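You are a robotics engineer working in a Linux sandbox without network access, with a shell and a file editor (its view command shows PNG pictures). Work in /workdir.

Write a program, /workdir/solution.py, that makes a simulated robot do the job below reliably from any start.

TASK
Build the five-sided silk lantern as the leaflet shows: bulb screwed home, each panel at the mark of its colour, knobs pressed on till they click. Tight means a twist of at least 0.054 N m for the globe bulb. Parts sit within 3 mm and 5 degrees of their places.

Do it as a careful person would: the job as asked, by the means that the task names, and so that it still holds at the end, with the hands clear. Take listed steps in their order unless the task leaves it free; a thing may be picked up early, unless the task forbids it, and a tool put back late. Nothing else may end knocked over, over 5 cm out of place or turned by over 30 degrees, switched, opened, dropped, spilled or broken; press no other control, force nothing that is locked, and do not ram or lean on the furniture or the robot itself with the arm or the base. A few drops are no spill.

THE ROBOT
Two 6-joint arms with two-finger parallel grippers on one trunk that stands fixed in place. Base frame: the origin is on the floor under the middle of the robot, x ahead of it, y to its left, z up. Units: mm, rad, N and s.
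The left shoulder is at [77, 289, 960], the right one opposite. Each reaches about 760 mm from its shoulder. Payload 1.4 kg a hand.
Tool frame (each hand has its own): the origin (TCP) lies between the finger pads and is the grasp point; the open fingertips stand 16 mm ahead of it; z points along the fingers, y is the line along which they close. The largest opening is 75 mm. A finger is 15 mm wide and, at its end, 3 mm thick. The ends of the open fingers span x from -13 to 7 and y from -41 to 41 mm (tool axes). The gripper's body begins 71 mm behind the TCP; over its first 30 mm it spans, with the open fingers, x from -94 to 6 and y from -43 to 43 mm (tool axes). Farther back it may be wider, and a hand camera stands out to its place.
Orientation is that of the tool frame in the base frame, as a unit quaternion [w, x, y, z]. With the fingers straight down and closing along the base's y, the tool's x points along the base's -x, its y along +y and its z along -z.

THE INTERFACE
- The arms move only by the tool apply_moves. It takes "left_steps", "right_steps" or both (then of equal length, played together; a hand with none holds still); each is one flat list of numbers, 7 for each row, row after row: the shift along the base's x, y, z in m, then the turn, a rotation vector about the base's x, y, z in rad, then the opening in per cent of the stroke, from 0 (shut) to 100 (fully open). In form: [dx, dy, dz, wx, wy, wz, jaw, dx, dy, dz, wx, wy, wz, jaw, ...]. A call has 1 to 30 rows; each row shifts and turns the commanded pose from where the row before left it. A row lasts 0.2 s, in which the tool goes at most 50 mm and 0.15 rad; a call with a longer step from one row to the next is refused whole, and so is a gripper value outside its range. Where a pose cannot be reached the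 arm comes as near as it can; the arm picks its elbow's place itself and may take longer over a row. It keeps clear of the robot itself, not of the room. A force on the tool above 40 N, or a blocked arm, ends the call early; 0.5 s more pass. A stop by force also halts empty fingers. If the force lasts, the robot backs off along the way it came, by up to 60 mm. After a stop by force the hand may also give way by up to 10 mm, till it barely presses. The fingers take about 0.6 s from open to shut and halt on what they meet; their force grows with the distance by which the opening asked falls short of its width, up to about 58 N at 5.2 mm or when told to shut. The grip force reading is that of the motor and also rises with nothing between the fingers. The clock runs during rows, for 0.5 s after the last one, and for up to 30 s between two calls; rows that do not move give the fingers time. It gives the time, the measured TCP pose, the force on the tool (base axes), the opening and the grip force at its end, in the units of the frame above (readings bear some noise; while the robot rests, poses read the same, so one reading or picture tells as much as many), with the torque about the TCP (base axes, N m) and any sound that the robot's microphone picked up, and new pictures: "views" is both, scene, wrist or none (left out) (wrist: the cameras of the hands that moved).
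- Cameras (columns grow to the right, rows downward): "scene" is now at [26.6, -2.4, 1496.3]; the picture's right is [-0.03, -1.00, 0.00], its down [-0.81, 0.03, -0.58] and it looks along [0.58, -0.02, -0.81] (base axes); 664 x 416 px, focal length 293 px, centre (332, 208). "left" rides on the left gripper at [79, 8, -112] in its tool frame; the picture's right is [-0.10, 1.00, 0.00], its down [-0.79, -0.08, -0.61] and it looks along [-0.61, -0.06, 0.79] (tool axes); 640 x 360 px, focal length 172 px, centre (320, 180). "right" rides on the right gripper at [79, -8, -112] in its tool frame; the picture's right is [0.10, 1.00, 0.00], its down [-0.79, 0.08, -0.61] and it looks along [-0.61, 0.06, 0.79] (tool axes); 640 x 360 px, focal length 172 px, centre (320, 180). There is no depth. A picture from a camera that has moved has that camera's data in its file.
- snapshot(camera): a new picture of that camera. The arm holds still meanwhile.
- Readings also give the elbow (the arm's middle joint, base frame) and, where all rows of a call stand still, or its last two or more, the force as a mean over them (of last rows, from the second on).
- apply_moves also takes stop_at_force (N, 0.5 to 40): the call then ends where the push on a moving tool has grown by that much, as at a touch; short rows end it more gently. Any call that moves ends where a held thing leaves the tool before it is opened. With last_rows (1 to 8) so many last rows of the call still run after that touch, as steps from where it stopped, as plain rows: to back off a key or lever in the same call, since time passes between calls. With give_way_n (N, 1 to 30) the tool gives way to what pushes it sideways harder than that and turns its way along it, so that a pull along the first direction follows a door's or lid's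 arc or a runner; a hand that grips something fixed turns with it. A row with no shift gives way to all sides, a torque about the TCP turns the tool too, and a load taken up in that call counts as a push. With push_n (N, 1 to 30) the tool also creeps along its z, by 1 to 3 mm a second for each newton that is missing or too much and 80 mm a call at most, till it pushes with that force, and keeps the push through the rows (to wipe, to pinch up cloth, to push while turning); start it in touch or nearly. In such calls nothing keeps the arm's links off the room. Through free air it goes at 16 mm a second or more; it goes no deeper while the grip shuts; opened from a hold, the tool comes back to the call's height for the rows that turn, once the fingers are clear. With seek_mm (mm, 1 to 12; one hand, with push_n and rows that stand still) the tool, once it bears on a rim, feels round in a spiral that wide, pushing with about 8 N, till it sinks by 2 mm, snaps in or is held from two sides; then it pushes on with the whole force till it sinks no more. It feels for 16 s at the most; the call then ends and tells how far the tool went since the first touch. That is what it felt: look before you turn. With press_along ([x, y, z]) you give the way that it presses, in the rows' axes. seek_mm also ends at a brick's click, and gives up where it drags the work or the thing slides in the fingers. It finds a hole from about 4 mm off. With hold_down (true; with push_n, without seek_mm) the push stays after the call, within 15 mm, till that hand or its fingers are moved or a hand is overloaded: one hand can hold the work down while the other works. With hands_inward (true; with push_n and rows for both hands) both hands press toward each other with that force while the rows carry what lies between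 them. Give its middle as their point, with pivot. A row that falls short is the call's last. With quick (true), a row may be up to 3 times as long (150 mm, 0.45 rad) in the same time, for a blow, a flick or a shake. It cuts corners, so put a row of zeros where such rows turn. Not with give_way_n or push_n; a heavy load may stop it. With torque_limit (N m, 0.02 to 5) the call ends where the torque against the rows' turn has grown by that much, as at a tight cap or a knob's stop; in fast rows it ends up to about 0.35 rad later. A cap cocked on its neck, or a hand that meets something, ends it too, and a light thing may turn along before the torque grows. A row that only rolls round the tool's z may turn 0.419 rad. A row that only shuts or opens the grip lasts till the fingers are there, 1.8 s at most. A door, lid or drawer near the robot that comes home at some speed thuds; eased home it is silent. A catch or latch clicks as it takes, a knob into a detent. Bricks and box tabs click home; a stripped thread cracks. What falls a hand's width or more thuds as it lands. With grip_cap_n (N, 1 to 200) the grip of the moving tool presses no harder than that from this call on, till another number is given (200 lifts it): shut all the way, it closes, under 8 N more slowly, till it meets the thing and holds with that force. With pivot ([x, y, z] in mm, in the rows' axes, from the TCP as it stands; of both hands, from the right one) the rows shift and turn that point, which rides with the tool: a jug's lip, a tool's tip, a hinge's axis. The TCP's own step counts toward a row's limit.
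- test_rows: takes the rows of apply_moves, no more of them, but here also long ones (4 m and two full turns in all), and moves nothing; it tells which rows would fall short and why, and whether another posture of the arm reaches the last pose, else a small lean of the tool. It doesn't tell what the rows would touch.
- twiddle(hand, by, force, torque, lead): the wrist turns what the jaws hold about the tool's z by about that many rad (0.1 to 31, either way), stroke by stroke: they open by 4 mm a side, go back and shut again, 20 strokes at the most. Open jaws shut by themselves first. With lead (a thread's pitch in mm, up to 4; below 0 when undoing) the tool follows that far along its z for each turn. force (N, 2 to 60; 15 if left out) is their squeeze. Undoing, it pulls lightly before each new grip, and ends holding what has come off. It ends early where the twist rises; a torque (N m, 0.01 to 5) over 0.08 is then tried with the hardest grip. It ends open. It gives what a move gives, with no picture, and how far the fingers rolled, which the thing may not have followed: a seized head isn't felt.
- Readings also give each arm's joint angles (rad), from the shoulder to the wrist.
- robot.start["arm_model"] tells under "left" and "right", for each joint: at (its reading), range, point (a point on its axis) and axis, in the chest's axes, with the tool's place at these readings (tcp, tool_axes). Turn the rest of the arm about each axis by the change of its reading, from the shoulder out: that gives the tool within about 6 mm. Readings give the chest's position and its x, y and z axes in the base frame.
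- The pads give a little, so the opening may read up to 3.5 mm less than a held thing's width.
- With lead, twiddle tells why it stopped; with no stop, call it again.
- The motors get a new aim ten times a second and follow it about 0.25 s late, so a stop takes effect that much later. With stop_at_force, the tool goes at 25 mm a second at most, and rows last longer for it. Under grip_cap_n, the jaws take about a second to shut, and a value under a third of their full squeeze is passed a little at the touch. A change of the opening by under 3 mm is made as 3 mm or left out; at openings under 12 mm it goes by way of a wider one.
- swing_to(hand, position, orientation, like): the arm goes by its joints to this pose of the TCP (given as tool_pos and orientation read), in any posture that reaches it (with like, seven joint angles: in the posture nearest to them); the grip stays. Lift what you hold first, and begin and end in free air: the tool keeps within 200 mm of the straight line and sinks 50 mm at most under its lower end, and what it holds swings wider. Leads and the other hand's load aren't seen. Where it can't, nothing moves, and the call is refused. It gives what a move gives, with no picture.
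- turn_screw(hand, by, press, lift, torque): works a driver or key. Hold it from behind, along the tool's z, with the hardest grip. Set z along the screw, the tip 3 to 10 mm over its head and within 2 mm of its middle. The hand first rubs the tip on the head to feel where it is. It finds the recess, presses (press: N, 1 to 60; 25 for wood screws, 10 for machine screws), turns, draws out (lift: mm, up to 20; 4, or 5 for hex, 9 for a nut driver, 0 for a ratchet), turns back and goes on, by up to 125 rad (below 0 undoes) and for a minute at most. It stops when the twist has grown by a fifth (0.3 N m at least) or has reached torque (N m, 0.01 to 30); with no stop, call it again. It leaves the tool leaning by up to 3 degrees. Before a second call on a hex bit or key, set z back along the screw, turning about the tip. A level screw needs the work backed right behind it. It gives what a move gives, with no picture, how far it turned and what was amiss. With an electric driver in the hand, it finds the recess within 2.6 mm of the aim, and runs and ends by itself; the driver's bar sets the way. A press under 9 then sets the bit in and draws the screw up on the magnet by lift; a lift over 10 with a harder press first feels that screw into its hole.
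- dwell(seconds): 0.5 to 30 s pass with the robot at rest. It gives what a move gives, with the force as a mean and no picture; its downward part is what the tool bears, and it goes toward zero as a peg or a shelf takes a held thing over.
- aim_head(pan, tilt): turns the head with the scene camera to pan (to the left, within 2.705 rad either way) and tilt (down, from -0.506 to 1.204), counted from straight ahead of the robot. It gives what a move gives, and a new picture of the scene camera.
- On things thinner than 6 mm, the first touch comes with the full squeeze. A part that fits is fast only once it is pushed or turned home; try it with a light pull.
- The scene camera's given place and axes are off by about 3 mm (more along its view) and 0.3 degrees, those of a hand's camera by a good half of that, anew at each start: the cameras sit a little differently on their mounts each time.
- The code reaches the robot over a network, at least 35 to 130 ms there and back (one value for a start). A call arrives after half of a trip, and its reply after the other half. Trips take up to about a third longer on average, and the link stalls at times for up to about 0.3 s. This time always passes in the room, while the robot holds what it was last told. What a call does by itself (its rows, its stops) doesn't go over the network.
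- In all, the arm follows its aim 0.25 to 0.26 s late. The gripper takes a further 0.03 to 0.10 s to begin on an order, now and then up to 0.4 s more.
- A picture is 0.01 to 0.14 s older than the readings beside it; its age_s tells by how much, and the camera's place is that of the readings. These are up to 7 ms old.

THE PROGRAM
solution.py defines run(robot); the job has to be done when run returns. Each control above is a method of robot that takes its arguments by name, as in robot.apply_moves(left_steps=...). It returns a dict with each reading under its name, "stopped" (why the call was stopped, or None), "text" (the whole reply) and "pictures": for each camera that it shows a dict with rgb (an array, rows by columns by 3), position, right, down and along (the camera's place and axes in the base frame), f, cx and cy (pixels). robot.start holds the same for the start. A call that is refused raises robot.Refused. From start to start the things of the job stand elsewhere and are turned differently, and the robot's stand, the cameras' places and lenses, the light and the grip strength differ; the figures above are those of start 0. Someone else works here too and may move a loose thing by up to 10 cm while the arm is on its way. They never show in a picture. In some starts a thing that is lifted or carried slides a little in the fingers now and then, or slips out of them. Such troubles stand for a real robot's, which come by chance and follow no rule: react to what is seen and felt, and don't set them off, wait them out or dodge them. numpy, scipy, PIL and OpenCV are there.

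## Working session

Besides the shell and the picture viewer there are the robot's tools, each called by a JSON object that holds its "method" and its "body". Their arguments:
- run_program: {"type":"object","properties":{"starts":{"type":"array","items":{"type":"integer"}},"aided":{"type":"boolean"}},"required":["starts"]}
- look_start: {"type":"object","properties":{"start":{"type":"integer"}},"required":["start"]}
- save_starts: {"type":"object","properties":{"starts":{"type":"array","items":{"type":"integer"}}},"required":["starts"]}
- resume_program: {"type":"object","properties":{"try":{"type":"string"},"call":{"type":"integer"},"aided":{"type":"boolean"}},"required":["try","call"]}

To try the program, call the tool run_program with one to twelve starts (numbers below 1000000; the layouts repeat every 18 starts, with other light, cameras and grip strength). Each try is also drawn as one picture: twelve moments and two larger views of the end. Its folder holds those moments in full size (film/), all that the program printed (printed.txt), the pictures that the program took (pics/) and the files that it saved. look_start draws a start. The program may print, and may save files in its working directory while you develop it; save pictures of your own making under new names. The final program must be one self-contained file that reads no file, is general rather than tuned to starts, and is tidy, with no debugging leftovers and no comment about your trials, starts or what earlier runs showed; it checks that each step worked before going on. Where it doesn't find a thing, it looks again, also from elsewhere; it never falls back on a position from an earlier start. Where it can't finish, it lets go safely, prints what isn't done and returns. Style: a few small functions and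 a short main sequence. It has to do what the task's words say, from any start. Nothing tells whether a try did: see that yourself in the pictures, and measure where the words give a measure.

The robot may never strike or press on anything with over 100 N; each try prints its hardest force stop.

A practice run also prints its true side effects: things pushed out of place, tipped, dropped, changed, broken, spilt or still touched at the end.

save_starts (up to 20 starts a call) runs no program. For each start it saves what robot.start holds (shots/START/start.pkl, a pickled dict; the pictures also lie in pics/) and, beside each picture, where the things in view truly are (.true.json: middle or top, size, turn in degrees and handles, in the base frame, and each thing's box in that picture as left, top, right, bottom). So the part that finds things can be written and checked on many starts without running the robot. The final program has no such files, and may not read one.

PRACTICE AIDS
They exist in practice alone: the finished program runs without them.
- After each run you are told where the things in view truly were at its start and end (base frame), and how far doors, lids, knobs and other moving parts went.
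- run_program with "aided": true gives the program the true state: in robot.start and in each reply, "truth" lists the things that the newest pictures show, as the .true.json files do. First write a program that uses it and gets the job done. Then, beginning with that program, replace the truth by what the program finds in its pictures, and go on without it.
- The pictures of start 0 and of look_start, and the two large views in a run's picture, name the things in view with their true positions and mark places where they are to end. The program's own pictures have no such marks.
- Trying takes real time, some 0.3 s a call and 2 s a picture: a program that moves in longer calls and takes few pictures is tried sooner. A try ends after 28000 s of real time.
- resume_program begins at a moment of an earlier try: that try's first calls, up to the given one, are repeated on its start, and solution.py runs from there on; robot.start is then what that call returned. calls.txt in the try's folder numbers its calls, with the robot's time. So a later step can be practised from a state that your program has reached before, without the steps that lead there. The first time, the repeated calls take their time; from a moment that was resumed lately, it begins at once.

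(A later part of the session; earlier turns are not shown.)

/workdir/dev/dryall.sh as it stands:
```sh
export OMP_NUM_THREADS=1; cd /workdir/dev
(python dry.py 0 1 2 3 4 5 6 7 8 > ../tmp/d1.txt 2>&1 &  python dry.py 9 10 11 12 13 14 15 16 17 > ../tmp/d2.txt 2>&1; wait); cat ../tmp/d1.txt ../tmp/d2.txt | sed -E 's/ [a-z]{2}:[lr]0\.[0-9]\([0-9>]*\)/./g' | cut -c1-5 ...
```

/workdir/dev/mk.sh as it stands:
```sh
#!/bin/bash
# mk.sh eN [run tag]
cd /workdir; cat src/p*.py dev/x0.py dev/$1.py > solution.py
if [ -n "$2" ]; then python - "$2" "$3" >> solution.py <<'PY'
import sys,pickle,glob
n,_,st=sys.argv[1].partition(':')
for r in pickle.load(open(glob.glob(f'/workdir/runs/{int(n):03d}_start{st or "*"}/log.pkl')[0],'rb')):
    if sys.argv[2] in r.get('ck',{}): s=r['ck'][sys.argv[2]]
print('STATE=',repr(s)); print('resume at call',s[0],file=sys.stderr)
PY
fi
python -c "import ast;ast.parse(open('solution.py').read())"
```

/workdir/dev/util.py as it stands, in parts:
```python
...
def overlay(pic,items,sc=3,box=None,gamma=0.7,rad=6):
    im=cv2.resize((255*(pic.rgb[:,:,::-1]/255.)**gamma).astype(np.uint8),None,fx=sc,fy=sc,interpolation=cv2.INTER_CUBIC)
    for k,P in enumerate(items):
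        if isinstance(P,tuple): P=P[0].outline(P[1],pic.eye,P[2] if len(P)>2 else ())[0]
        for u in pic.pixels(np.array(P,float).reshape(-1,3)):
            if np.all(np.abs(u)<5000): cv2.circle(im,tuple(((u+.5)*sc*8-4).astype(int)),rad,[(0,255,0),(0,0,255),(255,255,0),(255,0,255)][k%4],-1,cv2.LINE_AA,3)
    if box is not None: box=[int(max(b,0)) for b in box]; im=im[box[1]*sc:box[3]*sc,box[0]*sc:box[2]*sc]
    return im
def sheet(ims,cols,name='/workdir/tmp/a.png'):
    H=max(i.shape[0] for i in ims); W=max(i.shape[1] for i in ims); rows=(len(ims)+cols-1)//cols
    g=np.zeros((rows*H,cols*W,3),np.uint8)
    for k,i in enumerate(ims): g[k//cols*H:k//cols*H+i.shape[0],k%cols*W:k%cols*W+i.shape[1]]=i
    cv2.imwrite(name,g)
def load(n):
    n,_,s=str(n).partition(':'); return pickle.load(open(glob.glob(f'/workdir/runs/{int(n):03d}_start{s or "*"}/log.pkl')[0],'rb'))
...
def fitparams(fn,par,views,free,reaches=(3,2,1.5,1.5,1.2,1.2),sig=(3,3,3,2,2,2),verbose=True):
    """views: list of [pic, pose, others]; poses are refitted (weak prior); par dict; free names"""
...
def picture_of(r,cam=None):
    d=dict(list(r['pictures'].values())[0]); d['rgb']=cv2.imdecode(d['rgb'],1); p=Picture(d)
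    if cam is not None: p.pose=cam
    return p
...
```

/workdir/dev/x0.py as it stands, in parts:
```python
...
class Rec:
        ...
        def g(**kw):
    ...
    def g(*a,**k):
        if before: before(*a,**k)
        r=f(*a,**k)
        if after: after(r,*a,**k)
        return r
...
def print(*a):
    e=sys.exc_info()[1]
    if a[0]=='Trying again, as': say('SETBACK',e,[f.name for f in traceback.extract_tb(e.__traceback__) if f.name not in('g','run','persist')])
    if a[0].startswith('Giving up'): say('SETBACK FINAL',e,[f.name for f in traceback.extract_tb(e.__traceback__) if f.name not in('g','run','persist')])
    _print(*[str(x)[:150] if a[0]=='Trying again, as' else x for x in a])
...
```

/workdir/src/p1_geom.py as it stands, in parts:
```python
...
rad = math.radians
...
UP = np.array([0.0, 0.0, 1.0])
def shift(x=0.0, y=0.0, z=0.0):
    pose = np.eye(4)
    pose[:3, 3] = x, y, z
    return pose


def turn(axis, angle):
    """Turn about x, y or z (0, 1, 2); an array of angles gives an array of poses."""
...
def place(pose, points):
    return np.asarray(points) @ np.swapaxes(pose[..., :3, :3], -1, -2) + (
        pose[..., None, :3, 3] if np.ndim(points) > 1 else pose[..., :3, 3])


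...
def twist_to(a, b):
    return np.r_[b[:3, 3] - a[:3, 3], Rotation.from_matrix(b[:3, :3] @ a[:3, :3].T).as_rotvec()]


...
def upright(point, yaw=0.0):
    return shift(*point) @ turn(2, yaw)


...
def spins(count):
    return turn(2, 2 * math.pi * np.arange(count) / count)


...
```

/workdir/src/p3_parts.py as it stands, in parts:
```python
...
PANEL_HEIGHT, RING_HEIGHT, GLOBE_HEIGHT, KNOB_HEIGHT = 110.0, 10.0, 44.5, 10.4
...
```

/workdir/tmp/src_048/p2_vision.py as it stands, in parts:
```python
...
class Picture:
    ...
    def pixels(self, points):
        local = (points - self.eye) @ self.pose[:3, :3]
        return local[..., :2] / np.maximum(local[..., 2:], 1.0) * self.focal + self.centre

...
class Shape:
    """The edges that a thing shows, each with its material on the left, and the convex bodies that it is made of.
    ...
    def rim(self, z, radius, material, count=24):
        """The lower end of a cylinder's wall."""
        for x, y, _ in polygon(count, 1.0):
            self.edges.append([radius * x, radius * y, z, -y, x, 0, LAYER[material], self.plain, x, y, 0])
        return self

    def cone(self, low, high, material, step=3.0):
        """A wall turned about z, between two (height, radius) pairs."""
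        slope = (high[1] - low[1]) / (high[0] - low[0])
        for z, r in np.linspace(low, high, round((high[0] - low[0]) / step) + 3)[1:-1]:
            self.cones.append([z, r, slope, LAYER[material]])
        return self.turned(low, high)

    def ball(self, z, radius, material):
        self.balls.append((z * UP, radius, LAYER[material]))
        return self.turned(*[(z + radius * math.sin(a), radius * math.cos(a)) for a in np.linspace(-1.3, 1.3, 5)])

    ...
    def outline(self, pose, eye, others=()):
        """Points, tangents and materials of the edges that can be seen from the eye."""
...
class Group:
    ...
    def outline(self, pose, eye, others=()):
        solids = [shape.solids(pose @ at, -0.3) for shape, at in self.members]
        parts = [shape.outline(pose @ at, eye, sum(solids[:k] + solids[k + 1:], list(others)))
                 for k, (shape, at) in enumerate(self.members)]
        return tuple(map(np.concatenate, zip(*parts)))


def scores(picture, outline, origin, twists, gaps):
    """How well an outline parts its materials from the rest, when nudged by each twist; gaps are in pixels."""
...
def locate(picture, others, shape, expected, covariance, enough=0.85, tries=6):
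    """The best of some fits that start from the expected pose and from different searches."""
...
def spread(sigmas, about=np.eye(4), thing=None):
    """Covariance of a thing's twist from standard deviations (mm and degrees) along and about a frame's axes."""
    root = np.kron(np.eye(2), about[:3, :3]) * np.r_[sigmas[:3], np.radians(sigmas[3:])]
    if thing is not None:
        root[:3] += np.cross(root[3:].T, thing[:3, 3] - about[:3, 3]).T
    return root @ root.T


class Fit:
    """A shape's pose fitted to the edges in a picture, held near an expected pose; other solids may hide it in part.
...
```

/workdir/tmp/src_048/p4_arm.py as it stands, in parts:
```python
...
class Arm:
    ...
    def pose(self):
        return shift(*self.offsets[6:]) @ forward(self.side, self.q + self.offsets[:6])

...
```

```bash
cd /workdir/dev; cat util.py; cat b8.py; cat a99.py; cat ed.py; cat smoke.py; cat dry.py
```

```text
import sys,glob,pickle,os,json,time
_src=''.join(open(f).read() for f in sorted(glob.glob('/workdir/src/p*.py')))
exec(compile(_src,'src','exec'))
np.set_printoptions(precision=2,suppress=True,linewidth=180)
def overlay(pic,items,sc=3,box=None,gamma=0.7,rad=6):
    im=cv2.resize((255*(pic.rgb[:,:,::-1]/255.)**gamma).astype(np.uint8),None,fx=sc,fy=sc,interpolation=cv2.INTER_CUBIC)
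    for k,P in enumerate(items):
        if isinstance(P,tuple): P=P[0].outline(P[1],pic.eye,P[2] if len(P)>2 else ())[0]
        for u in pic.pixels(np.array(P,float).reshape(-1,3)):
            if np.all(np.abs(u)<5000): cv2.circle(im,tuple(((u+.5)*sc*8-4).astype(int)),rad,[(0,255,0),(0,0,255),(255,255,0),(255,0,255)][k%4],-1,cv2.LINE_AA,3)
    if box is not None: box=[int(max(b,0)) for b in box]; im=im[box[1]*sc:box[3]*sc,box[0]*sc:box[2]*sc]
    return im
def sheet(ims,cols,name='/workdir/tmp/a.png'):
    H=max(i.shape[0] for i in ims); W=max(i.shape[1] for i in ims); rows=(len(ims)+cols-1)//cols
    g=np.zeros((rows*H,cols*W,3),np.uint8)
    for k,i in enumerate(ims): g[k//cols*H:k//cols*H+i.shape[0],k%cols*W:k%cols*W+i.shape[1]]=i
    cv2.imwrite(name,g)
def load(n):
    n,_,s=str(n).partition(':'); return pickle.load(open(glob.glob(f'/workdir/runs/{int(n):03d}_start{s or "*"}/log.pkl')[0],'rb'))
def truth_base(t): return upright(t['centre'],rad(t['yaw']+90))@shift(-10.13,0,-30)
def shots(n):
    out=[]
    last={}
    for r in load(n):
        last.update({k:v for k,v in r.items() if k.endswith('opening')})
        if 'cam' in r:
            p=Picture(r['pictures'][r['arm']]); p.pose=r['cam']; p.r=r; p.tool=r['tool']; p.occ=gripper_shape(last[r['arm']+'_opening']).solids(r['tool'],1.0); out.append(p)
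    return out
def fitparams(fn,par,views,free,reaches=(3,2,1.5,1.5,1.2,1.2),sig=(3,3,3,2,2,2),verbose=True):
    """views: list of [pic, pose, others]; poses are refitted (weak prior); par dict; free names"""
    n=len(free); exp=[v[1].copy() for v in views]
    for reach in reaches:
        H=np.eye(n)*1e-2; g=np.zeros(n); keepers=[]; tot=0; ok=0; ss=0
        S=fn(**par); Sd=[fn(**{**par,k:par[k]+1e-3}) for k in free]
        for v,e in zip(views,exp):
            pic,P,oth=v; pts,tan,lay=S.outline(P,pic.eye,oth); px,nr=pic.outward(pts,tan); keep=pic.contains(px)
            D=[]
            for s in Sd:
                p2=s.outline(P,pic.eye,oth)[0]
                if len(p2)!=len(pts):
                    from scipy.spatial import cKDTree; p2=p2[cKDTree(p2).query(pts)[1]]
                D.append((((pic.pixels(p2)-px)*nr).sum(1)/1e-3).clip(-20,20))
            D=np.array(D).T[keep]
            f=Fit.__new__(Fit); f.pose=P; A,gap,ql,_=f.measure(pic,oth,S,reach); A=A[:,:6]
            w=(ql>0.08)/(1+(gap/(0.4*reach))**2)**2/0.25
            pr=np.linalg.inv(spread(sig)); Hpp=A.T*w@A+pr; bp=A.T@(w*gap)+pr@twist_to(P,e); Hpd=A.T*w@D
            Hi=np.linalg.inv(Hpp); H+=D.T*w@D-Hpd.T@Hi@Hpd; g+=D.T@(w*gap)-Hpd.T@Hi@bp; keepers.append((Hi,bp,Hpd))
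            good=(ql>0.08)&(np.abs(gap)<0.6); tot+=len(gap); ok+=good.sum(); ss+=(gap[good]**2).sum()
        d=np.linalg.solve(H,g)
        for k,x in zip(free,d): par[k]+=x
        for v,(Hi,bp,Hpd) in zip(views,keepers): v[1]=nudged(v[1],Hi@(bp-Hpd@d))
    if verbose: print({k:(round(float(par[k]),2),round(float(s),2)) for k,s in zip(free,np.sqrt(np.diag(np.linalg.inv(H))))},ok,tot,round((ss/max(ok,1))**.5,2))
    return par
def probe(pic,pts):
    px=pic.pixels(np.array(pts,float)).round().astype(int); return np.array(tones(cv2.blur(pic.rgb,(3,3))[px[:,1],px[:,0]])).T

def picture_of(r,cam=None):
    d=dict(list(r['pictures'].values())[0]); d['rgb']=cv2.imdecode(d['rgb'],1); p=Picture(d)
    if cam is not None: p.pose=cam
    return p
def cases(run,key=''):
    for r in load(run):
        for c in r.get('refit',[]):
            if key in c['tag']:
                get=lambda n: globals()[n] if isinstance(n,str) else globals()[n[0]][n[1]]
                yield dict(c,n=r['n'],pic=picture_of(r,c['cam']),shape=Group(*[(get(n),at) for n,at in c['members']]),others=[o.astype(float) for o in c['others']],truth=r.get('truth'))
if os.path.exists('/workdir/tmp/a.png'): os.remove('/workdir/tmp/a.png')
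def ck_room(run,tag):
    import io,zlib,base64
    L=load(run); st=[r['ck'][tag] for r in L if tag in r.get('ck',{})][-1]
    named={k:v for k,v in globals().items() if isinstance(v,(Shape,Kind))}; named.update({('PANELS',c):s for c,s in PANELS.items()}); named.update(robot=None,reply=None,none=None)
    class U(pickle.Unpickler):
        def persistent_load(s,k): return globals()[k[1]] if k[0]=='class' else named[k]
    return U(io.BytesIO(zlib.decompress(base64.b85decode(st[1])))).load()
from util import *
ims=[]; out=[]
for run in sys.argv[2:]:
    L=load(run); last={}
    for r in L:
        for t in r.get('truth') or []:
            if 'ring' in t['name']:
                if 'ring' in last and np.abs(np.array(t['centre'])-last['ring']).max()>3: print(run,r['n'],'ring moved',last['ring'],t['centre'])
                last['ring']=t['centre']
        c=r.get('close')
        if c and c['name']==sys.argv[1]:
            pic=picture_of(r,c['cam']); P=c['pose']; h=KNOB_HEIGHT if c['name']=='knob' else POST_HEIGHT
            u=pic.pixels(place(P,h*UP)).clip(65,[575,295]); im=overlay(pic,[(KNOB if c['name']=='knob' else POST,P)],2,[u[0]-65,u[1]-65,u[0]+65,u[1]+65],rad=4).copy()
            cv2.putText(im,'%s %d'%(run,r['n']),(3,12),0,.4,(0,255,255)); ims.append(im)
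sheet(ims,7)
from util import *
def holder(r,h1,rt,h,rh):
    s=Shape().cone((0,r),(h1,r),'any',2).rim(0,r,'any',40).rim(h1,r,'any',40).turned((h1,r),(h,rt))
    s.face(polygon(30,rt,h),'any',9).face(polygon(14,rh,h),'any',9,cut_out=True)
    return s
views=[]
for run in '48:13 45:0 48:20 48:1 45:13 48:4 45:1 45:14 45:15 48:30 48:29 45:16'.split():
    room=ck_room(run,'s3'); H=room.holder.pose
    for c in list(cases(run,'see bulb'))[:3]:
        pic=c['pic']; oth=BULB.solids(c['pose'],1)+[o for o in c['others'] if len(o)<20]
        f=locate(pic,oth,holder(27,15,23,19,7),H,spread((5,5,.3,.05,.05,1)))
        if f.count>45 and f.share>.4: views.append([pic,f.pose,oth])
print(len(views))
par=dict(r=27,h1=15,rt=23,h=19,rh=7)
for k in range(2): fitparams(holder,par,views,list(par),sig=(5,5,1.0,.5,.5,.1))
ims=[]
for pic,P,oth in views[::2][:12]:
    u=pic.pixels(P[:3,3]).clip(45,[595,315]); ims.append(overlay(pic,[(holder(**par),P,oth)],3,[u[0]-45,u[1]-45,u[0]+45,u[1]+45]))
sheet(ims,4)
def sub(f,a,b):
    import glob
    f=glob.glob('/workdir/src/%s*'%f)[0] if '/' not in f else f
    s=open(f).read(); assert s.count(a)==1,(f,a,s.count(a)); open(f,'w').write(s.replace(a,b))
# replays the replies of an old run (same start) through solution.py until they run out of step
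import pickle,sys,cv2,os,runpy
L=pickle.load(open('/workdir/runs/040_start2/log.pkl','rb'))
for r in L:
    for p in r['pictures'].values():
        if p['rgb'].ndim<3: p['rgb']=cv2.imdecode(p['rgb'],1)
class Done(BaseException): pass
class R:
    Refused=KeyError; start=L[0]; k=0
    def __getattr__(s,name):
        def f(**kw):
            for j in range(R.k+1,len(L)):
                if L[j]['call']==name:
                    R.k=j
                    if j>int(sys.argv[1]): raise Done
                    return L[j]
        return f
os.chdir('/workdir/tmp'); g=runpy.run_path('/workdir/solution.py')
try: g['run'](R())
except Done: print('smoke ok',R.k)
# dry.py S..: whole job on an ideal kinematic robot, vision stubbed; checks logic and planning
from a33 import *
import util,traceback
class Dry:
    Refused=KeyError
    def __init__(s,room,start):
        s.room,s.start,s.n,s.turns=room,start,0,0; s.q={}; s.cmd={}; s.op={'left':75.,'right':75.}; s.worst=(99,'')
        for a in room.arms: s.q[a.name]=a.q.copy(); s.cmd[a.name]=forward(a.side,a.q)
    def reply(s,**more):
        s.n+=1; r=dict(stopped=None,text='',heard='snap' if any(a.held and a.held.name=='knob' and a.push>5 for a in s.room.arms) else None,pictures=s.start['pictures'])
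        for a in s.room.arms:
            q=s.q[a.name]; r.update({a.name+'_joint angles':np.insert(q,2,0),a.name+'_tool_pos':forward(a.side,q)[:3,3],a.name+'_opening':s.op[a.name],a.name+'_wrist_force':[0,0,0],a.name+'_wrist_torque':[0,0,.2*(s.turns>4)]})
        return r
    def apply_moves(s,**k):
        for a in s.room.arms:
            for row in np.reshape(k.get(a.name+'_steps',[]),(-1,7)):
                s.cmd[a.name]=nudged(s.cmd[a.name],row[:6]*[1e3,1e3,1e3,1,1,1]); aim=inverse(a.side,s.cmd[a.name])
                s.q[a.name]=np.clip(s.q[a.name],aim-.8*SLACK[1],aim-.8*SLACK[0]); s.op[a.name]=row[6]*.75
                if row[6]==0:
                    t=min((t for t in s.room.things if t.kind),key=lambda t:t.shape.distance(t.pose,(a.pose@shift(z=8))[None,:3,3])[0]) if not a.held else a.held
                    s.op[a.name]=t.kind.width
        if k.get('grip_cap_n')==8: s.turns+=1
        return s.reply()
    def swing_to(s,hand,like,**k):
        a=getattr(s.room,hand); s.q[hand]=np.delete(like,2); s.cmd[hand]=forward(a.side,s.q[hand]); return s.reply()
    def snapshot(s,**k): return s.reply()
    def aim_head(s,**k): return s.reply()
def desc(m):
    l=lambda P: '%d'%round(math.degrees(math.acos(np.clip(-(P@m.grasp)[2,2],-1,1))))
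    return '%s%.1f(%s>%s)'%(m.arm.name[0],m.cost,l(m.start),l(m.end))
def held(s,arm,*a): arm.hold_doubt=np.eye(6); return True
util.feel_table=lambda a: None; util.spot=lambda room,t,p: Find(1,t.pose); Arm.bear=lambda s,p: setattr(s,'clicked',s.clicked or p>5); Arm.calibrate=lambda s: None; Room.see=lambda *a,**k: True; Room.see_held=held
util.enter=lambda room,arm,host,at,h: (arm.glide(host.pose@at@inv(arm.hold),6),arm.settle(host.pose@at@inv(arm.hold),.5))
_take=util.take; OUT=[]
def take(room,part,m): OUT.append(part.name[:2]+':'+desc(m)); _take(room,part,m)
util.take=take
_r=Room.route
def route(s,arm,goal,margin):
    t=time.time(); r=_r(s,arm,goal,margin)
    if r is None: OUT.append('FAIL%d'%margin)
    elif time.time()-t>1.5 or len(r)>3: OUT.append('[%d,%.0fs]'%(len(r),time.time()-t))
    return r
Room.route=route
_sp=util.screwing_plan
def sp(room): r=_sp(room); OUT.append('screw:%s%d/%d'%(r[0].name[0],*r[1:])); return r
util.screwing_plan=sp
if __name__=='__main__':
  for s in map(int,sys.argv[1:]):
    t=time.time(); room=saved_room(s); marks=room.marks; names=[p.name.split()[0] for p in room.panels]; d=Dry(room,room.robot.start); room.robot=room.left.robot=room.right.robot=d; room.parked=set(); OUT.clear()
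    for p in room.panels: p.play=(0.5,1,0.3,3,0.2,1)
    ans=[marks,names]; util.matched=lambda v: ans.pop(0)
    for f in sum(JOB.values(),[])[1:]+[stand_down]:
        try: f(room)
        except Setback as e: OUT.append('!!%s %s'%(e,[f.name for f in traceback.extract_tb(e.__traceback__)][1:])); break
    print(s,*OUT,'calls',d.n,'%ds'%(time.time()-t),flush=True)
```

```bash
cd /workdir/dev; ./mk.sh e20; time bash dryall.sh
```

```text
0. screw:r0/80 po:r1.1(30>30)..... ye:r1.0(30>30) bl:r1.0(40>40)...... kn:l1.6(40>40). kn:r1.0(20>20) calls 261 24s
1.. screw:r0/80............ kn:l1.2(20>20)... calls 253 23s
2. screw:r0/80............... kn:r1.3(10>10) calls 246 25s
3. screw:r0/80.... [3,2s]....... kn:l1.3(20>20).. kn:r1.2(20>20). calls 247 28s
4... screw:r0/80...... ye:r1.3(20>20) bl:r1.6(50>50)........ kn:r1.0(20>20) [3,2s] calls 279 62s
5.. screw:r0/80................ calls 256 55s
6. screw:r0/80............. kn:r1.2(20>20). kn:r1.2(20>20) calls 245 26s
7. screw:r0/80 po:r1.1(0>0)............ kn:l1.2(30>30).. calls 251 25s
8... screw:r0/80............... kn:r1.0(10>10) [3,2s] FAIL16 calls 268 53s
9. screw:r0/80.............. kn:l1.2(30>30).. calls 261 27s
10. screw:r0/80................ calls 251 27s
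11.. screw:r0/80 po:r2.3(0>0)............... calls 262 26s
12.. screw:r0/80...... pu:r1.4(30>30)..... kn:l1.2(20>20).. kn:l1.2(20>20) calls 255 30s
13. screw:r0/80..... [3,2s]...... kn:l1.3(20>20). kn:r1.2(20>20).. calls 244 25s
14. screw:r0/80................ calls 249 25s
15 bu:l1.2(11>60) screw:r0/80.............. kn:r1.4(20>20) kn:r1.2(20>20) calls 247 28s
16. screw:r0/80 po:r1.9(0>0)..... bl:r1.0(40>40)...... kn:l1.2(30>30).. calls 250 27s
17.. screw:r10/80...... ye:l1.6(50>50)........ kn:l1.2(30>30) kn:r1.2(30>30) calls 275 52s
real	5m26.212s
user	9m37.164s
sys	0m1.535s
```

```bash
cd /workdir/dev; cat > c1.py <<'E'
from util import *
def knob(zb=10.4,rb=9.2,r0=7.6,r1=7.6,z1=4.0,mat='polish'):
    return Shape(plain=True).ball(zb,rb,mat).cone((0,r0),(z1,r1),mat,1.0).rim(0,r0,mat,32)
def close_views(name):
  for run in ('49:29','49:20','49:30'):
    for r in load(run):
        c=r.get('close')
        if c and c['name']==name: yield run,r,c,picture_of(r,c['cam'])
if __name__=='__main__':
    views=[];ims=[]
    for run,r,c,pic in close_views('knob'):
        P=c['pose']; lying=P[2,2]<.5
        f=locate(pic,c['others'],knob(),P,spread((6,6,2,.5,.5,12 if lying else 1),upright(place(P,KNOB_HEIGHT*UP)),P),0.9)
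        print(run,r['n'],lying,f.count,'%.2f'%f.share,twist_to(P,f.pose)*[1,1,1,57,57,57])
        if f.share>.45: views.append([pic,f.pose,c['others']])
    par=dict(zb=10.4,rb=9.2,r0=7.6,r1=7.6)
    for k in range(3): fitparams(knob,par,views,list(par),sig=(3,3,1.5,3,3,5))
    for pic,P,oth in views[:24]:
        u=pic.pixels(place(P,8*UP)).clip(36,[604,324]); ims.append(overlay(pic,[(knob(**par),P,oth)],3,[u[0]-36,u[1]-36,u[0]+36,u[1]+36],rad=5))
    sheet(ims,6)
E
OMP_NUM_THREADS=1 python c1.py
```

```text
49:29 13 False 30 0.71 [-3.21 -0.54  1.37 -0.11 -0.17  0.  ]
49:29 16 False 22 0.60 [-2.07  2.4   5.57 -0.03  0.03  0.  ]
49:29 48 True 33 0.73 [-3.08 -0.14  2.03 -0.   -0.    1.04]
49:29 50 True 27 0.64 [-2.34 -0.69  2.65  0.02  0.   -0.13]
49:29 52 True 30 0.67 [-1.9   0.97  2.02  0.09  0.03  5.01]
49:29 55 False 26 0.74 [-1.26  1.19  2.12  0.06 -0.02 -0.  ]
49:29 58 False 33 0.75 [ 1.73 -4.1   3.04 -0.07 -0.02 -0.  ]
49:29 89 True 28 0.69 [-1.87  3.8   1.26 -0.01  0.01  4.02]
49:29 92 True 23 0.72 [ 1.84 -3.79  2.95  0.03 -0.02 -1.72]
49:29 94 True 24 0.73 [ 1.92 -3.36  3.47 -0.01  0.01 -1.84]
49:29 96 False 33 0.73 [ 1.55 -4.18  1.98 -0.05 -0.    0.  ]
49:29 98 False 34 0.76 [ 2.19 -4.25  2.48 -0.07  0.05 -0.  ]
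49:29 127 True 18 0.81 [ 0.62  0.55 -0.19  0.   -0.01 10.64]
49:29 129 True 18 0.75 [ 0.75 -0.5   2.22 -0.   -0.01  0.68]
49:29 131 True 21 0.77 [-1.8   2.96 -0.74  0.    0.02  8.97]
49:29 134 False 35 0.78 [ 0.26  4.23 -4.36 -0.08 -0.12 -0.  ]
49:29 136 False 31 0.67 [ 1.43  4.67 -3.66 -0.14  0.09 -0.  ]
49:29 171 True 30 0.67 [ 4.18  0.61 -0.15  0.03 -0.03 -2.38]
49:29 173 True 34 0.77 [ 3.8   0.04 -0.82  0.04 -0.04  1.47]
49:20 13 False 35 0.76 [-0.7   2.1  -0.81 -0.04  0.09  0.  ]
49:20 15 False 32 0.71 [ 0.81  1.52 -0.75  0.01  0.07 -0.  ]
49:20 50 True 26 0.58 [-1.4   1.74  1.66  0.01 -0.02  2.07]
49:20 52 True 31 0.69 [-0.87 -0.45  0.72 -0.    0.   -2.84]
49:20 56 False 25 0.64 [-1.93  4.02  4.31  0.02 -0.05 -0.  ]
49:20 58 False 28 0.72 [-3.14  5.04  5.1   0.03 -0.03 -0.  ]
49:20 93 True 20 0.74 [  8.18  -8.04   2.03   0.02  -0.03 -13.05]
49:20 95 True 29 0.78 [ 7.55 -8.35  3.56  0.03 -0.04 -8.77]
49:20 97 True 31 0.76 [ 7.55 -8.11  3.58  0.   -0.01 -8.98]
49:20 100 False 30 0.67 [-0.53  4.35  2.74  0.02  0.06 -0.  ]
49:20 102 False 28 0.64 [-3.01  3.97  2.66  0.09  0.04 -0.  ]
49:20 128 True 36 0.84 [ 2.83 -2.41 -0.72 -0.02  0.05 -0.05]
49:20 130 True 30 0.72 [ 1.75 -0.14 -0.29  0.02 -0.03 -2.55]
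49:20 133 True 23 0.74 [ 4.67  0.03 -2.92  0.02 -0.04  0.21]
49:20 136 False 28 0.66 [-4.21  9.32  7.42  0.02 -0.08 -0.  ]
49:20 138 False 14 0.33 [-3.02  9.85  6.91 -0.06 -0.08  0.  ]
49:20 172 True 20 0.65 [ -3.82   4.13   6.01  -0.02  -0.   -11.02]
49:20 174 True 20 0.61 [ -4.46   4.94   6.04  -0.02  -0.   -12.03]
49:20 177 True 20 0.62 [-0.06  3.09  0.47 -0.03  0.01 -7.36]
49:30 13 False 28 0.76 [ 6.36  8.18  2.83  0.04 -0.14 -0.  ]
49:30 15 False 26 0.66 [6.9  7.52 1.51 0.07 0.12 0.  ]
49:30 37 False 35 0.82 [0.39 2.25 1.05 0.09 0.17 0.  ]
49:30 39 False 35 0.79 [0.54 2.08 1.24 0.08 0.19 0.  ]
49:30 47 False 34 0.79 [-2.75  1.89 -0.04 -0.06 -0.03 -0.  ]
49:30 50 False 35 0.78 [-1.68  4.06  0.71  0.08  0.16  0.  ]
49:30 55 False 30 0.68 [-2.53  4.41  1.75  0.04  0.03 -0.  ]
49:30 57 False 29 0.66 [-2.77  4.55  1.47  0.    0.09  0.  ]
49:30 87 True 8 0.17 [-1.54  1.33 -0.07 -0.   -0.   -7.02]
49:30 89 True 11 0.24 [ 1.43  1.03  0.13  0.    0.   12.23]
49:30 91 True 7 0.16 [ -0.36   1.67  -0.03  -0.    -0.01 -16.44]
{'zb': (10.15, 0.06), 'rb': (9.37, 0.03), 'r0': (7.61, 0.04), 'r1': (8.11, 0.03)} 1494 1902 0.25
{'zb': (10.06, 0.06), 'rb': (9.39, 0.03), 'r0': (7.67, 0.04), 'r1': (8.13, 0.03)} 1508 1901 0.24
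{'zb': (10.0, 0.06), 'rb': (9.39, 0.03), 'r0': (7.7, 0.04), 'r1': (8.15, 0.03)} 1521 1897 0.24
```

View /workdir/tmp/a.png

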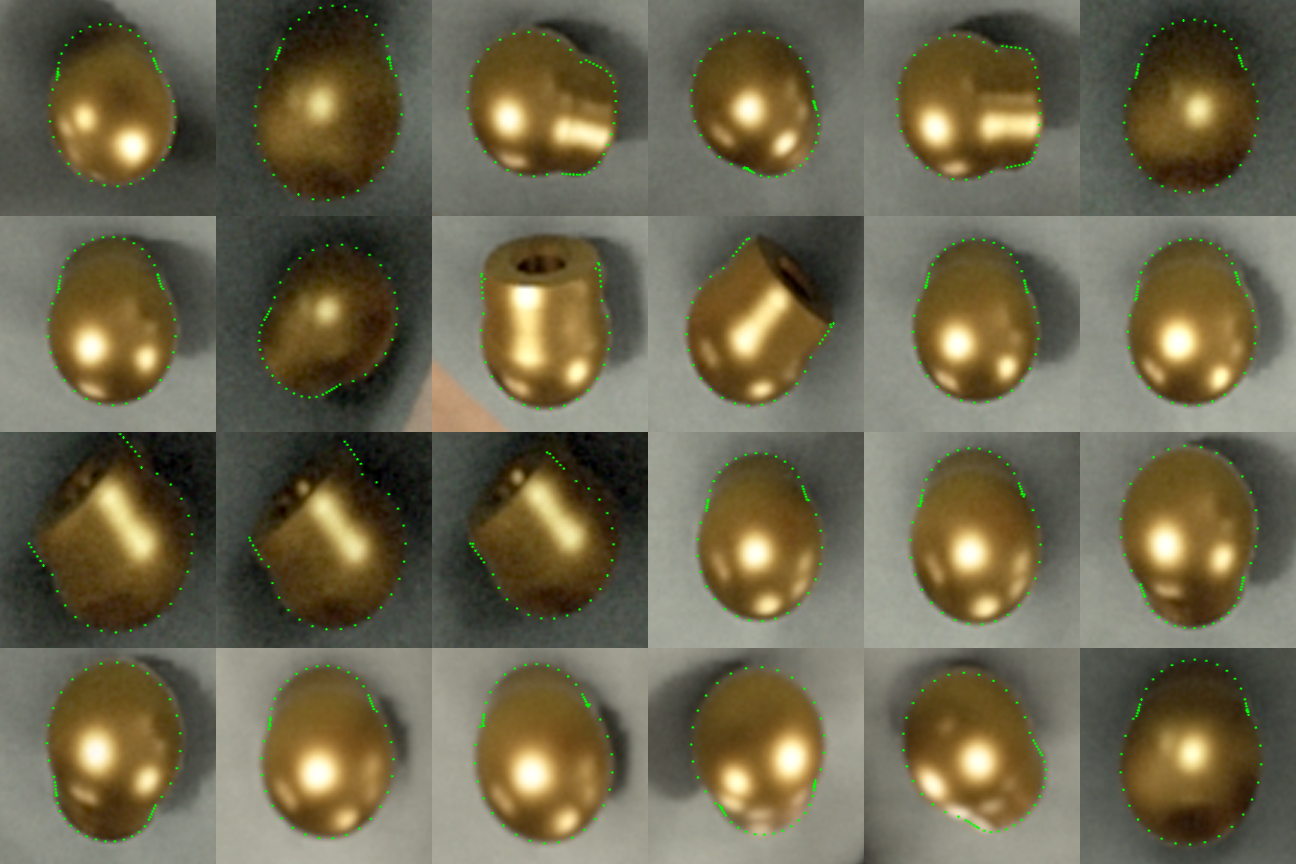

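```bash
cd /workdir/dev; cat b3.py; cat b4.py; python - <<'E'
from util import *
L=load('49:29'); print([t for t in L[0]['truth'] if 'knob' in t['name']])
E
grep -l "left the tool" ../runs/04*/say.txt; grep -h "left the tool" ../runs/04*/say.txt | cut -c1-200 | head -30
```

```text
from util import *
import re
for f in sorted(glob.glob('/workdir/runs/0[3-9]*_start*/say.txt')):
    T=open(f).read().split('\n')
    ns=[int(l.split()[0]) for l in T if 'left the tool' in l and 'SETBACK' not in l]
    if not ns: continue
    L=pickle.load(open(f.replace('say.txt','log.pkl'),'rb'))
    for n in ns:
        tk=[l for l in T if ' TAKE ' in l and int(l.split()[0])<n][-1]; a='left' if ' left ' in tk else 'right'; key=re.search(r'TAKE (\w+)',tk).group(1)
        g=[l for l in T if 'gripped' in l and int(l.split()[0])<n][-1]; g0=int(g.split()[0])
        print(f.split('/')[3],tk[:70])
        for r in L:
            if g0<=r['n']<=n and a+'_tool_pos' in r and (r['n']in(g0,n,n-1)): print('    ',r['n'],'t%.1f'%r['time'],r[a+'_tool_pos'],r[a+'_opening'],r.get('heard'),r.get('stopped'))
        for r in L:
            if r['n']>n and things if False else r['n']>n and [t for t in r.get('truth') or [] if key in t['name']]:
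                print('     after',r['n'],[(t['centre'],t.get('tilt')) for t in r['truth'] if key in t['name']]); break
import glob,re,numpy as np
for f in sorted(glob.glob('/workdir/runs/0[3-9]*_start*/say.txt')):
    if int(f.split('/')[3][:3])<38: continue
    T=open(f).read().split('\n'); out=[]; arm=None; k=0; nt=0
    for l in T:
        m=re.search(r'TAKE (?:\w+ )?(panel|post|knob|ring|bulb) (\w)',l)
        if m: arm=m.group(2); k=0; nt+=1
        m=re.search(r'(\w) held (?:\w+ )?(panel|post|knob|ring) (\d+)/(\S+) \[(.*)\] *(BAD)?',l)
        if m:
            k+=1; d=np.array(m.group(5).split(),float)
            if not m.group(6) and float(m.group(4))>.55 and (np.linalg.norm(d[:3])>{'panel':3.5,'post':3.5,'knob':1.6,'ring':4}[m.group(2)]) and (k>1 or m.group(2)!='ring'): out.append('%s%s#%d(%s)'%(m.group(2),'' if m.group(1)==arm else '*',k,' '.join('%.0f'%x for x in d[[0,2,4]])))
        if 'left the tool' in l and 'SETBACK' in l: out.append('DROP')
    if nt>8: print(f.split('/')[3],nt,*out[:9])
[{'name': 'brass ball knob', 'centre': [367.0, 10.0, 750.0], 'size': [20.0, 20.0, 20.0], 'yaw': 1.0, 'tilt': 0, 'foot_top_z': [740.0, 760.0]}, {'name': 'brass ball knob', 'centre': [327.0, -55.0, 750.0], 'size': [20.0, 20.0, 20.0], 'yaw': -90.0, 'tilt': 0, 'foot_top_z': [740.0, 760.0]}, {'name': 'brass ball knob', 'centre': [347.0, 77.0, 750.0], 'size': [20.0, 20.0, 20.0], 'yaw': 73.0, 'tilt': 0, 'foot_top_z': [740.0, 760.0]}]
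../runs/040_start10/say.txt
../runs/042_start5/say.txt
../runs/045_start14/say.txt
../runs/045_start16/say.txt
../runs/048_start29/say.txt
518   [apply_moves] stopped in row 5 (left hand): the held thing left the tool; the commanded pose is now the measured one stopped in row 5 (left hand): the held thing left the tool; the commanded pos
518 SETBACK the left arm was stopped: stopped in row 5 (left hand): the held thing left the tool; the commanded pose is now the measured one ['set_ring', 'build_in', 'bring', 'put', 'go', 'travel', 't
566   [apply_moves] stopped in row 11 (left hand): the held thing left the tool; the commanded pose is now the measured one heard: thud stopped in row 11 (left hand): the held thing left the tool; the
566 SETBACK the left arm was stopped: stopped in row 11 (left hand): the held thing left the tool; the commanded pose is now the measured one ['set_knob', 'build_in', 'bring', 'put', 'go', 'travel', '
647   [apply_moves] stopped in row 6 (right hand): the held thing left the tool; the commanded pose is now the measured one heard: thud stopped in row 6 (right hand): the held thing left the tool; the
647 SETBACK the right arm was stopped: stopped in row 6 (right hand): the held thing left the tool; the commanded pose is now the measured one ['set_knob', 'build_in', 'bring', 'put', 'go', 'travel', 
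305   [apply_moves] stopped in row 6 (right hand): the held thing left the tool; the commanded pose is now the measured one stopped in row 6 (right hand): the held thing left the tool; the commanded p
305 SETBACK the right arm was stopped: stopped in row 6 (right hand): the held thing left the tool; the commanded pose is now the measured one ['set_post', 'build_in', 'bring', 'put', 'withdraw', 'gli
512   [apply_moves] stopped in row 5 (right hand): the held thing left the tool; the commanded pose is now the measured one stopped in row 5 (right hand): the held thing left the tool; the commanded p
512 SETBACK the right arm was stopped: stopped in row 5 (right hand): the held thing left the tool; the commanded pose is now the measured one ['set_ring', 'build_in', 'bring', 'put', 'withdraw', 'gli
700   [apply_moves] stopped in row 7 (right hand): the held thing left the tool; the commanded pose is now the measured one heard: thud stopped in row 7 (right hand): the held thing left the tool; the
700 SETBACK the right arm was stopped: stopped in row 7 (right hand): the held thing left the tool; the commanded pose is now the measured one ['set_knob', 'build_in', 'bring', 'put', 'go', 'travel', 
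```

```bash
cd /workdir/dev; export OMP_NUM_THREADS=1; python b3.py | cut -c1-260; python b4.py | cut -c1-260
```

```text
032_start1 25 TAKE bulb left cost 0.7 lean 24 50 [361.1 322.9 745.6]
     36 t90.9 [400.9, 311.1, 763.4] 39.0 None None
     130 t261.5 [219.2, 486.3, 1001.2] 53.8 None None
     131 t262.9 [219.2, 486.3, 1001.2] 53.8 None stopped in row 5 (right hand): the held thing left the tool; the commanded pose is now the measured one
     after 132 [([372.0, -112.0, 818.0], 0)]
036_start3 11 TAKE base right cost 0.0 lean 0 0 [339.3 -151.7 740.8]
     20 t65.4 [344.0, -147.7, 793.5] 32.9 None None
     31 t82.8 [334.8, -118.9, 799.9] 30.2 None None
     32 t87.0 [352.9, -144.2, 799.9] 0.0 None stopped in row 19 (right hand): the held thing left the tool; the commanded pose is now the measured one
038_start10 506 TAKE knob left cost 0.6 lean 10 10 [321.0 255.0 740.3]
     516 t852.4 [318.3, 246.0, 764.3] 17.0 None None
     517 t853.8 [320.6, 243.8, 793.5] 0.0 None stopped in row 3 (left hand): the held thing left the tool; the commanded pose is now the measured one
     after 518 [([311.0, 77.0, 750.0], 0), ([334.0, 134.0, 750.0], 0), ([322.0, 252.0, 750.0], 0)]
038_start10 519 TAKE knob left cost 0.6 lean 10 10 [277.6 326.8 740.1]
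     528 t869.3 [278.1, 328.1, 763.7] 17.3 None None
     551 t900.3 [306.4, 22.4, 914.4] 17.0 None None
     552 t901.8 [309.8, 18.6, 931.2] 0.0 None stopped in row 6 (left hand): the held thing left the tool; the commanded pose is now the measured one
     after 553 [([311.0, 77.0, 750.0], 0), ([334.0, 134.0, 750.0], 0), ([322.0, 252.0, 750.0], 0)]
038_start10 555 TAKE knob right cost 0.5 lean 0 1 [332.3 137.3 740.4]
     566 t925.4 [330.0, 147.6, 774.6] 17.0 None None
     592 t963.4 [268.7, -63.5, 925.6] 17.0 None None
     593 t964.7 [271.9, -62.4, 939.9] 0.0 None stopped in row 3 (right hand): the held thing left the tool; the commanded pose is now the measured one
040_start10 504 TAKE ring left cost 0.2 lean 10 10 [456.9 239.0 740.1]
     515 t867.0 [435.6, 288.7, 755.0] 34.0 None None
     518 t871.4 [453.2, 171.3, 896.5] 0.0 None stopped in row 5 (left hand): the held thing left the tool; the commanded pose is now the measured one
     after 519 [([478.0, 194.0, 745.0], 0)]
042_start5 550 TAKE knob left cost 0.6 lean 10 10 [316.0 219.9 740.0]
     563 t939.5 [312.2, 203.5, 762.9] 17.9 None None
     566 t944.4 [351.6, -12.0, 975.6] 0.0 thud stopped in row 11 (left hand): the held thing left the tool; the commanded pose is now the measured one
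     after 567 [([271.0, 33.0, 750.0], 0), ([341.0, 55.0, 750.0], 0), ([344.0, 112.0, 750.0], 0)]
045_start14 629 TAKE knob right cost 0.6 lean 10 10 [299.0 66.6 739.8]
     644 t1071.4 [291.9, 58.6, 761.9] 17.6 None None
     647 t1075.3 [334.1, 11.2, 948.7] 0.0 thud stopped in row 6 (right hand): the held thing left the tool; the commanded pose is now the measured one
     after 648 [([392.0, -30.0, 749.0], 81), ([239.0, 60.0, 750.0], 0), ([330.0, -189.0, 905.0], 0)]
045_start16 294 TAKE post right cost 0.2 lean 20 20 [554.3 -435.1 758.5]
     304 t530.1 [553.3, -430.0, 855.9] 21.5 None None
     305 t531.9 [553.5, -429.9, 898.9] 0.0 None stopped in row 6 (right hand): the held thing left the tool; the commanded pose is now the measured one
     after 306 [([453.0, -73.0, 832.0], 0), ([386.0, -20.0, 832.0], 0), ([424.0, -152.0, 832.0], 0), ([316.0, -68.0, 832.0], 0), ([551.0, -433.0, 816.0], 3)]
048_start29 503 TAKE ring right cost 0.4 lean 10 10 [501.3 96.6 740.1]
     511 t913.1 [464.1, 46.9, 756.2] 34.0 None None
     512 t914.8 [465.1, 47.2, 792.0] 0.0 None stopped in row 5 (right hand): the held thing left the tool; the commanded pose is now the measured one
     after 513 [([499.0, 89.0, 745.0], 0)]
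048_start29 678 TAKE knob right cost 0.6 lean 0 0 [346.2 76.1 740.1]
     697 t1188.7 [344.4, 74.9, 764.3] 17.6 None None
     700 t1192.6 [408.2, 25.5, 955.0] 0.0 thud stopped in row 7 (right hand): the held thing left the tool; the commanded pose is now the measured one
     after 701 [([367.0, 10.0, 750.0], 0), ([406.0, -67.0, 905.0], 0), ([330.0, 169.0, 749.0], 81)]
038_start10 15 DROP DROP DROP
038_start2 14 panel*#1(7 5 2)
038_start6 12 post#3(4 0 1) post#1(5 -1 3)
039_start2 14
039_start3 17 knob#1(2 0 0)
040_start0 21 post#7(4 0 -0) panel*#1(4 -1 0)
040_start10 20 post#1(4 0 2) panel*#1(3 10 -4) DROP knob#1(-2 -0 -0)
040_start2 18 knob#2(2 0 0)
040_start6 18
040_start7 21
040_start9 18 knob#1(3 0 0)
042_start11 18 knob#1(2 0 0) knob#1(2 0 0)
042_start12 17
042_start5 21 DROP
042_start8 17 knob#1(2 0 0)
045_start0 18 post#1(5 -1 1)
045_start1 16
045_start13 12
045_start14 19 panel*#1(3 6 -1) DROP
045_start15 17
045_start16 20 DROP post#51(2 -3 4) post#151(1 -1 1)
045_start17 13 post#1(2 -4 4)
045_start4 9 post#1(6 -1 1) panel*#1(11 -30 18)
048_start1 16
048_start17 20 knob#1(2 0 0)
048_start20 17 panel*#1(4 2 1) knob#1(2 0 0) knob#1(2 0 -0) knob#1(2 0 0)
048_start26 21 post*#4(2 10 -0) knob#1(2 0 0)
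048_start29 24 post*#4(-6 2 -2) post*#8(-3 12 -2) DROP knob#1(2 0 0) knob#1(2 0 0) DROP
048_start30 17 knob#1(2 0 -0)
```

```bash
cd /workdir/dev; cat > c2.py <<'E'
from c1 import *
K=knob(10.2,9.6,7.8,8.3); H=10.2
LY=turn(1,rad(81))@shift(z=-H)
rests=[shift(z=-H)]+[s@LY for s in spins(12)]
for run,r,c,pic in close_views('knob'):
    if run=='49:30' and r['n']>80: continue
    P=c['pose']; lying=P[2,2]<.5; mid=place(P,H*UP); t=time.time()
    ball=Shape().ball(0,9.6,'polish')
    f=locate(pic,c['others'],ball,shift(*mid),spread((7,7,4,.1,.1,.1)),0.6)
    m=f.pose[:3,3]
    fits=[Fit(pic,c['others'],K,shift(*m)@R,spread((1.5,1.5,3,.1,.1,10),shift(*m),shift(*m)@R),reaches=(4,3,2,1.5,1.5)) for R in rests]
    sc=np.array([scores(pic,K.outline(g.pose,pic.eye,c['others']),m,np.zeros((1,6)),(1.5,2.5))[0] for g in fits]); sh=np.array([g.share for g in fits])
    out=[]
    for mer in (sh,sh*sc,sh+sc):
        k=1+mer[1:].argmax(); e=math.degrees(math.acos(np.clip(fits[k].pose[:3,2]@P[:3,2],-1,1)))
        out.append('%s up %.2f ly %.2f e%3d'%('OK ' if (mer[k]>mer[0])==lying and (not lying or e<25) else 'BAD',mer[0],mer[k],e if lying else 0))
    print(run,r['n'],'L' if lying else 'U','%.2f'%f.share,*out,sep=' | ')
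E
OMP_NUM_THREADS=1 python c2.py
```

```text
49:29 | 13 | U | 0.71 | BAD up 0.67 ly 0.75 e  0 | OK  up 0.50 ly 0.44 e  0 | OK  up 1.42 ly 1.34 e  0
49:29 | 16 | U | 0.93 | OK  up 0.71 ly 0.69 e  0 | OK  up 0.43 ly 0.37 e  0 | OK  up 1.31 ly 1.22 e  0
49:29 | 48 | L | 0.61 | OK  up 0.46 ly 0.89 e  2 | OK  up 0.21 ly 0.67 e  2 | OK  up 0.92 ly 1.64 e  2
49:29 | 50 | L | 0.93 | OK  up 0.42 ly 0.80 e  4 | OK  up 0.19 ly 0.67 e  4 | OK  up 0.86 ly 1.63 e  4
49:29 | 52 | L | 0.68 | OK  up 0.41 ly 0.72 e  0 | OK  up 0.15 ly 0.58 e  0 | OK  up 0.79 ly 1.52 e  0
49:29 | 55 | U | 0.80 | OK  up 0.82 ly 0.73 e  0 | OK  up 0.55 ly 0.39 e  0 | OK  up 1.49 ly 1.26 e  0
49:29 | 58 | U | 0.86 | OK  up 0.84 ly 0.77 e  0 | OK  up 0.67 ly 0.51 e  0 | OK  up 1.64 ly 1.44 e  0
49:29 | 89 | L | 0.81 | OK  up 0.67 ly 0.76 e  1 | OK  up 0.25 ly 0.56 e  1 | OK  up 1.05 ly 1.50 e  1
49:29 | 92 | L | 0.43 | BAD up 0.45 ly 0.35 e161 | BAD up 0.24 ly 0.18 e161 | BAD up 0.99 ly 0.87 e161
49:29 | 94 | L | 0.68 | OK  up 0.56 ly 0.78 e  1 | OK  up 0.28 ly 0.63 e  1 | OK  up 1.06 ly 1.58 e  1
49:29 | 96 | U | 0.86 | OK  up 0.83 ly 0.69 e  0 | OK  up 0.65 ly 0.50 e  0 | OK  up 1.62 ly 1.41 e  0
49:29 | 98 | U | 0.86 | OK  up 0.84 ly 0.76 e  0 | OK  up 0.69 ly 0.50 e  0 | OK  up 1.66 ly 1.42 e  0
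49:29 | 127 | L | 0.77 | BAD up 0.72 ly 0.76 e 53 | OK  up 0.35 ly 0.40 e  3 | OK  up 1.20 ly 1.28 e  3
49:29 | 129 | L | 0.74 | OK  up 0.77 ly 0.85 e  6 | OK  up 0.32 ly 0.47 e  6 | OK  up 1.18 ly 1.40 e  6
49:29 | 131 | L | 0.84 | OK  up 0.72 ly 0.85 e  5 | OK  up 0.32 ly 0.44 e  5 | OK  up 1.16 ly 1.36 e  5
49:29 | 134 | U | 0.79 | OK  up 0.94 ly 0.72 e  0 | OK  up 0.72 ly 0.45 e  0 | OK  up 1.71 ly 1.34 e  0
49:29 | 136 | U | 0.75 | OK  up 0.85 ly 0.62 e  0 | OK  up 0.68 ly 0.41 e  0 | OK  up 1.65 ly 1.28 e  0
49:29 | 171 | L | 0.72 | OK  up 0.47 ly 0.85 e  3 | OK  up 0.24 ly 0.71 e  3 | OK  up 0.97 ly 1.69 e  3
49:29 | 173 | L | 0.72 | OK  up 0.47 ly 0.91 e  2 | OK  up 0.23 ly 0.73 e  2 | OK  up 0.95 ly 1.71 e  2
49:20 | 13 | U | 0.71 | OK  up 0.72 ly 0.61 e  0 | OK  up 0.48 ly 0.37 e  0 | OK  up 1.39 ly 1.22 e  0
49:20 | 15 | U | 0.86 | BAD up 0.62 ly 0.67 e  0 | OK  up 0.42 ly 0.38 e  0 | OK  up 1.29 ly 1.23 e  0
49:20 | 50 | L | 0.64 | OK  up 0.42 ly 0.72 e  7 | OK  up 0.19 ly 0.41 e  7 | OK  up 0.87 ly 1.28 e  7
49:20 | 52 | L | 0.57 | BAD up 0.31 ly 0.62 e 71 | BAD up 0.11 ly 0.30 e 71 | BAD up 0.66 ly 1.11 e 71
49:20 | 56 | U | 0.83 | OK  up 0.88 ly 0.69 e  0 | OK  up 0.65 ly 0.36 e  0 | OK  up 1.62 ly 1.21 e  0
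49:20 | 58 | U | 0.89 | OK  up 0.95 ly 0.78 e  0 | OK  up 0.72 ly 0.49 e  0 | OK  up 1.71 ly 1.41 e  0
49:20 | 93 | L | 0.76 | OK  up 0.57 ly 0.79 e 13 | OK  up 0.14 ly 0.39 e 13 | OK  up 0.82 ly 1.29 e 13
49:20 | 95 | L | 0.52 | OK  up 0.36 ly 0.71 e 13 | OK  up 0.15 ly 0.53 e 13 | OK  up 0.77 ly 1.46 e 13
49:20 | 97 | L | 0.49 | OK  up 0.31 ly 0.83 e 11 | OK  up 0.14 ly 0.62 e 11 | OK  up 0.77 ly 1.57 e 11
49:20 | 100 | U | 0.79 | OK  up 0.89 ly 0.72 e  0 | OK  up 0.60 ly 0.39 e  0 | OK  up 1.56 ly 1.26 e  0
49:20 | 102 | U | 0.75 | OK  up 0.79 ly 0.69 e  0 | OK  up 0.55 ly 0.42 e  0 | OK  up 1.49 ly 1.29 e  0
49:20 | 128 | L | 0.54 | OK  up 0.43 ly 0.73 e  1 | OK  up 0.17 ly 0.53 e  1 | OK  up 0.82 ly 1.46 e  1
49:20 | 130 | L | 0.68 | OK  up 0.41 ly 0.82 e  2 | OK  up 0.18 ly 0.66 e  2 | OK  up 0.85 ly 1.62 e  2
49:20 | 133 | L | 0.34 | OK  up 0.35 ly 0.37 e  5 | OK  up 0.17 ly 0.18 e  5 | OK  up 0.83 ly 0.86 e  5
49:20 | 136 | U | 0.89 | OK  up 0.96 ly 0.73 e  0 | OK  up 0.69 ly 0.38 e  0 | OK  up 1.68 ly 1.26 e  0
49:20 | 138 | U | 0.65 | OK  up 0.71 ly 0.64 e  0 | OK  up 0.54 ly 0.38 e  0 | OK  up 1.47 ly 1.24 e  0
49:20 | 172 | L | 0.41 | OK  up 0.46 ly 0.64 e  8 | OK  up 0.26 ly 0.45 e  8 | OK  up 1.03 ly 1.34 e  8
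49:20 | 174 | L | 0.62 | OK  up 0.64 ly 0.64 e 11 | OK  up 0.28 ly 0.41 e 11 | OK  up 1.07 ly 1.29 e 11
49:20 | 177 | L | 0.45 | BAD up 0.43 ly 0.45 e155 | BAD up 0.20 ly 0.26 e155 | BAD up 0.90 ly 1.03 e155
49:30 | 13 | U | 0.66 | OK  up 0.77 ly 0.73 e  0 | OK  up 0.52 ly 0.41 e  0 | OK  up 1.44 ly 1.29 e  0
49:30 | 15 | U | 0.72 | OK  up 0.81 ly 0.77 e  0 | OK  up 0.54 ly 0.51 e  0 | OK  up 1.47 ly 1.43 e  0
49:30 | 37 | U | 0.82 | OK  up 0.93 ly 0.75 e  0 | OK  up 0.70 ly 0.48 e  0 | OK  up 1.69 ly 1.40 e  0
49:30 | 39 | U | 0.82 | OK  up 0.79 ly 0.75 e  0 | OK  up 0.57 ly 0.45 e  0 | OK  up 1.52 ly 1.35 e  0
49:30 | 47 | U | 0.84 | OK  up 0.97 ly 0.72 e  0 | OK  up 0.78 ly 0.48 e  0 | OK  up 1.78 ly 1.39 e  0
49:30 | 50 | U | 0.81 | OK  up 0.89 ly 0.75 e  0 | OK  up 0.68 ly 0.48 e  0 | OK  up 1.66 ly 1.39 e  0
49:30 | 55 | U | 0.86 | OK  up 0.89 ly 0.75 e  0 | OK  up 0.68 ly 0.49 e  0 | OK  up 1.65 ly 1.40 e  0
49:30 | 57 | U | 0.71 | OK  up 0.83 ly 0.64 e  0 | OK  up 0.63 ly 0.37 e  0 | OK  up 1.59 ly 1.21 e  0
```

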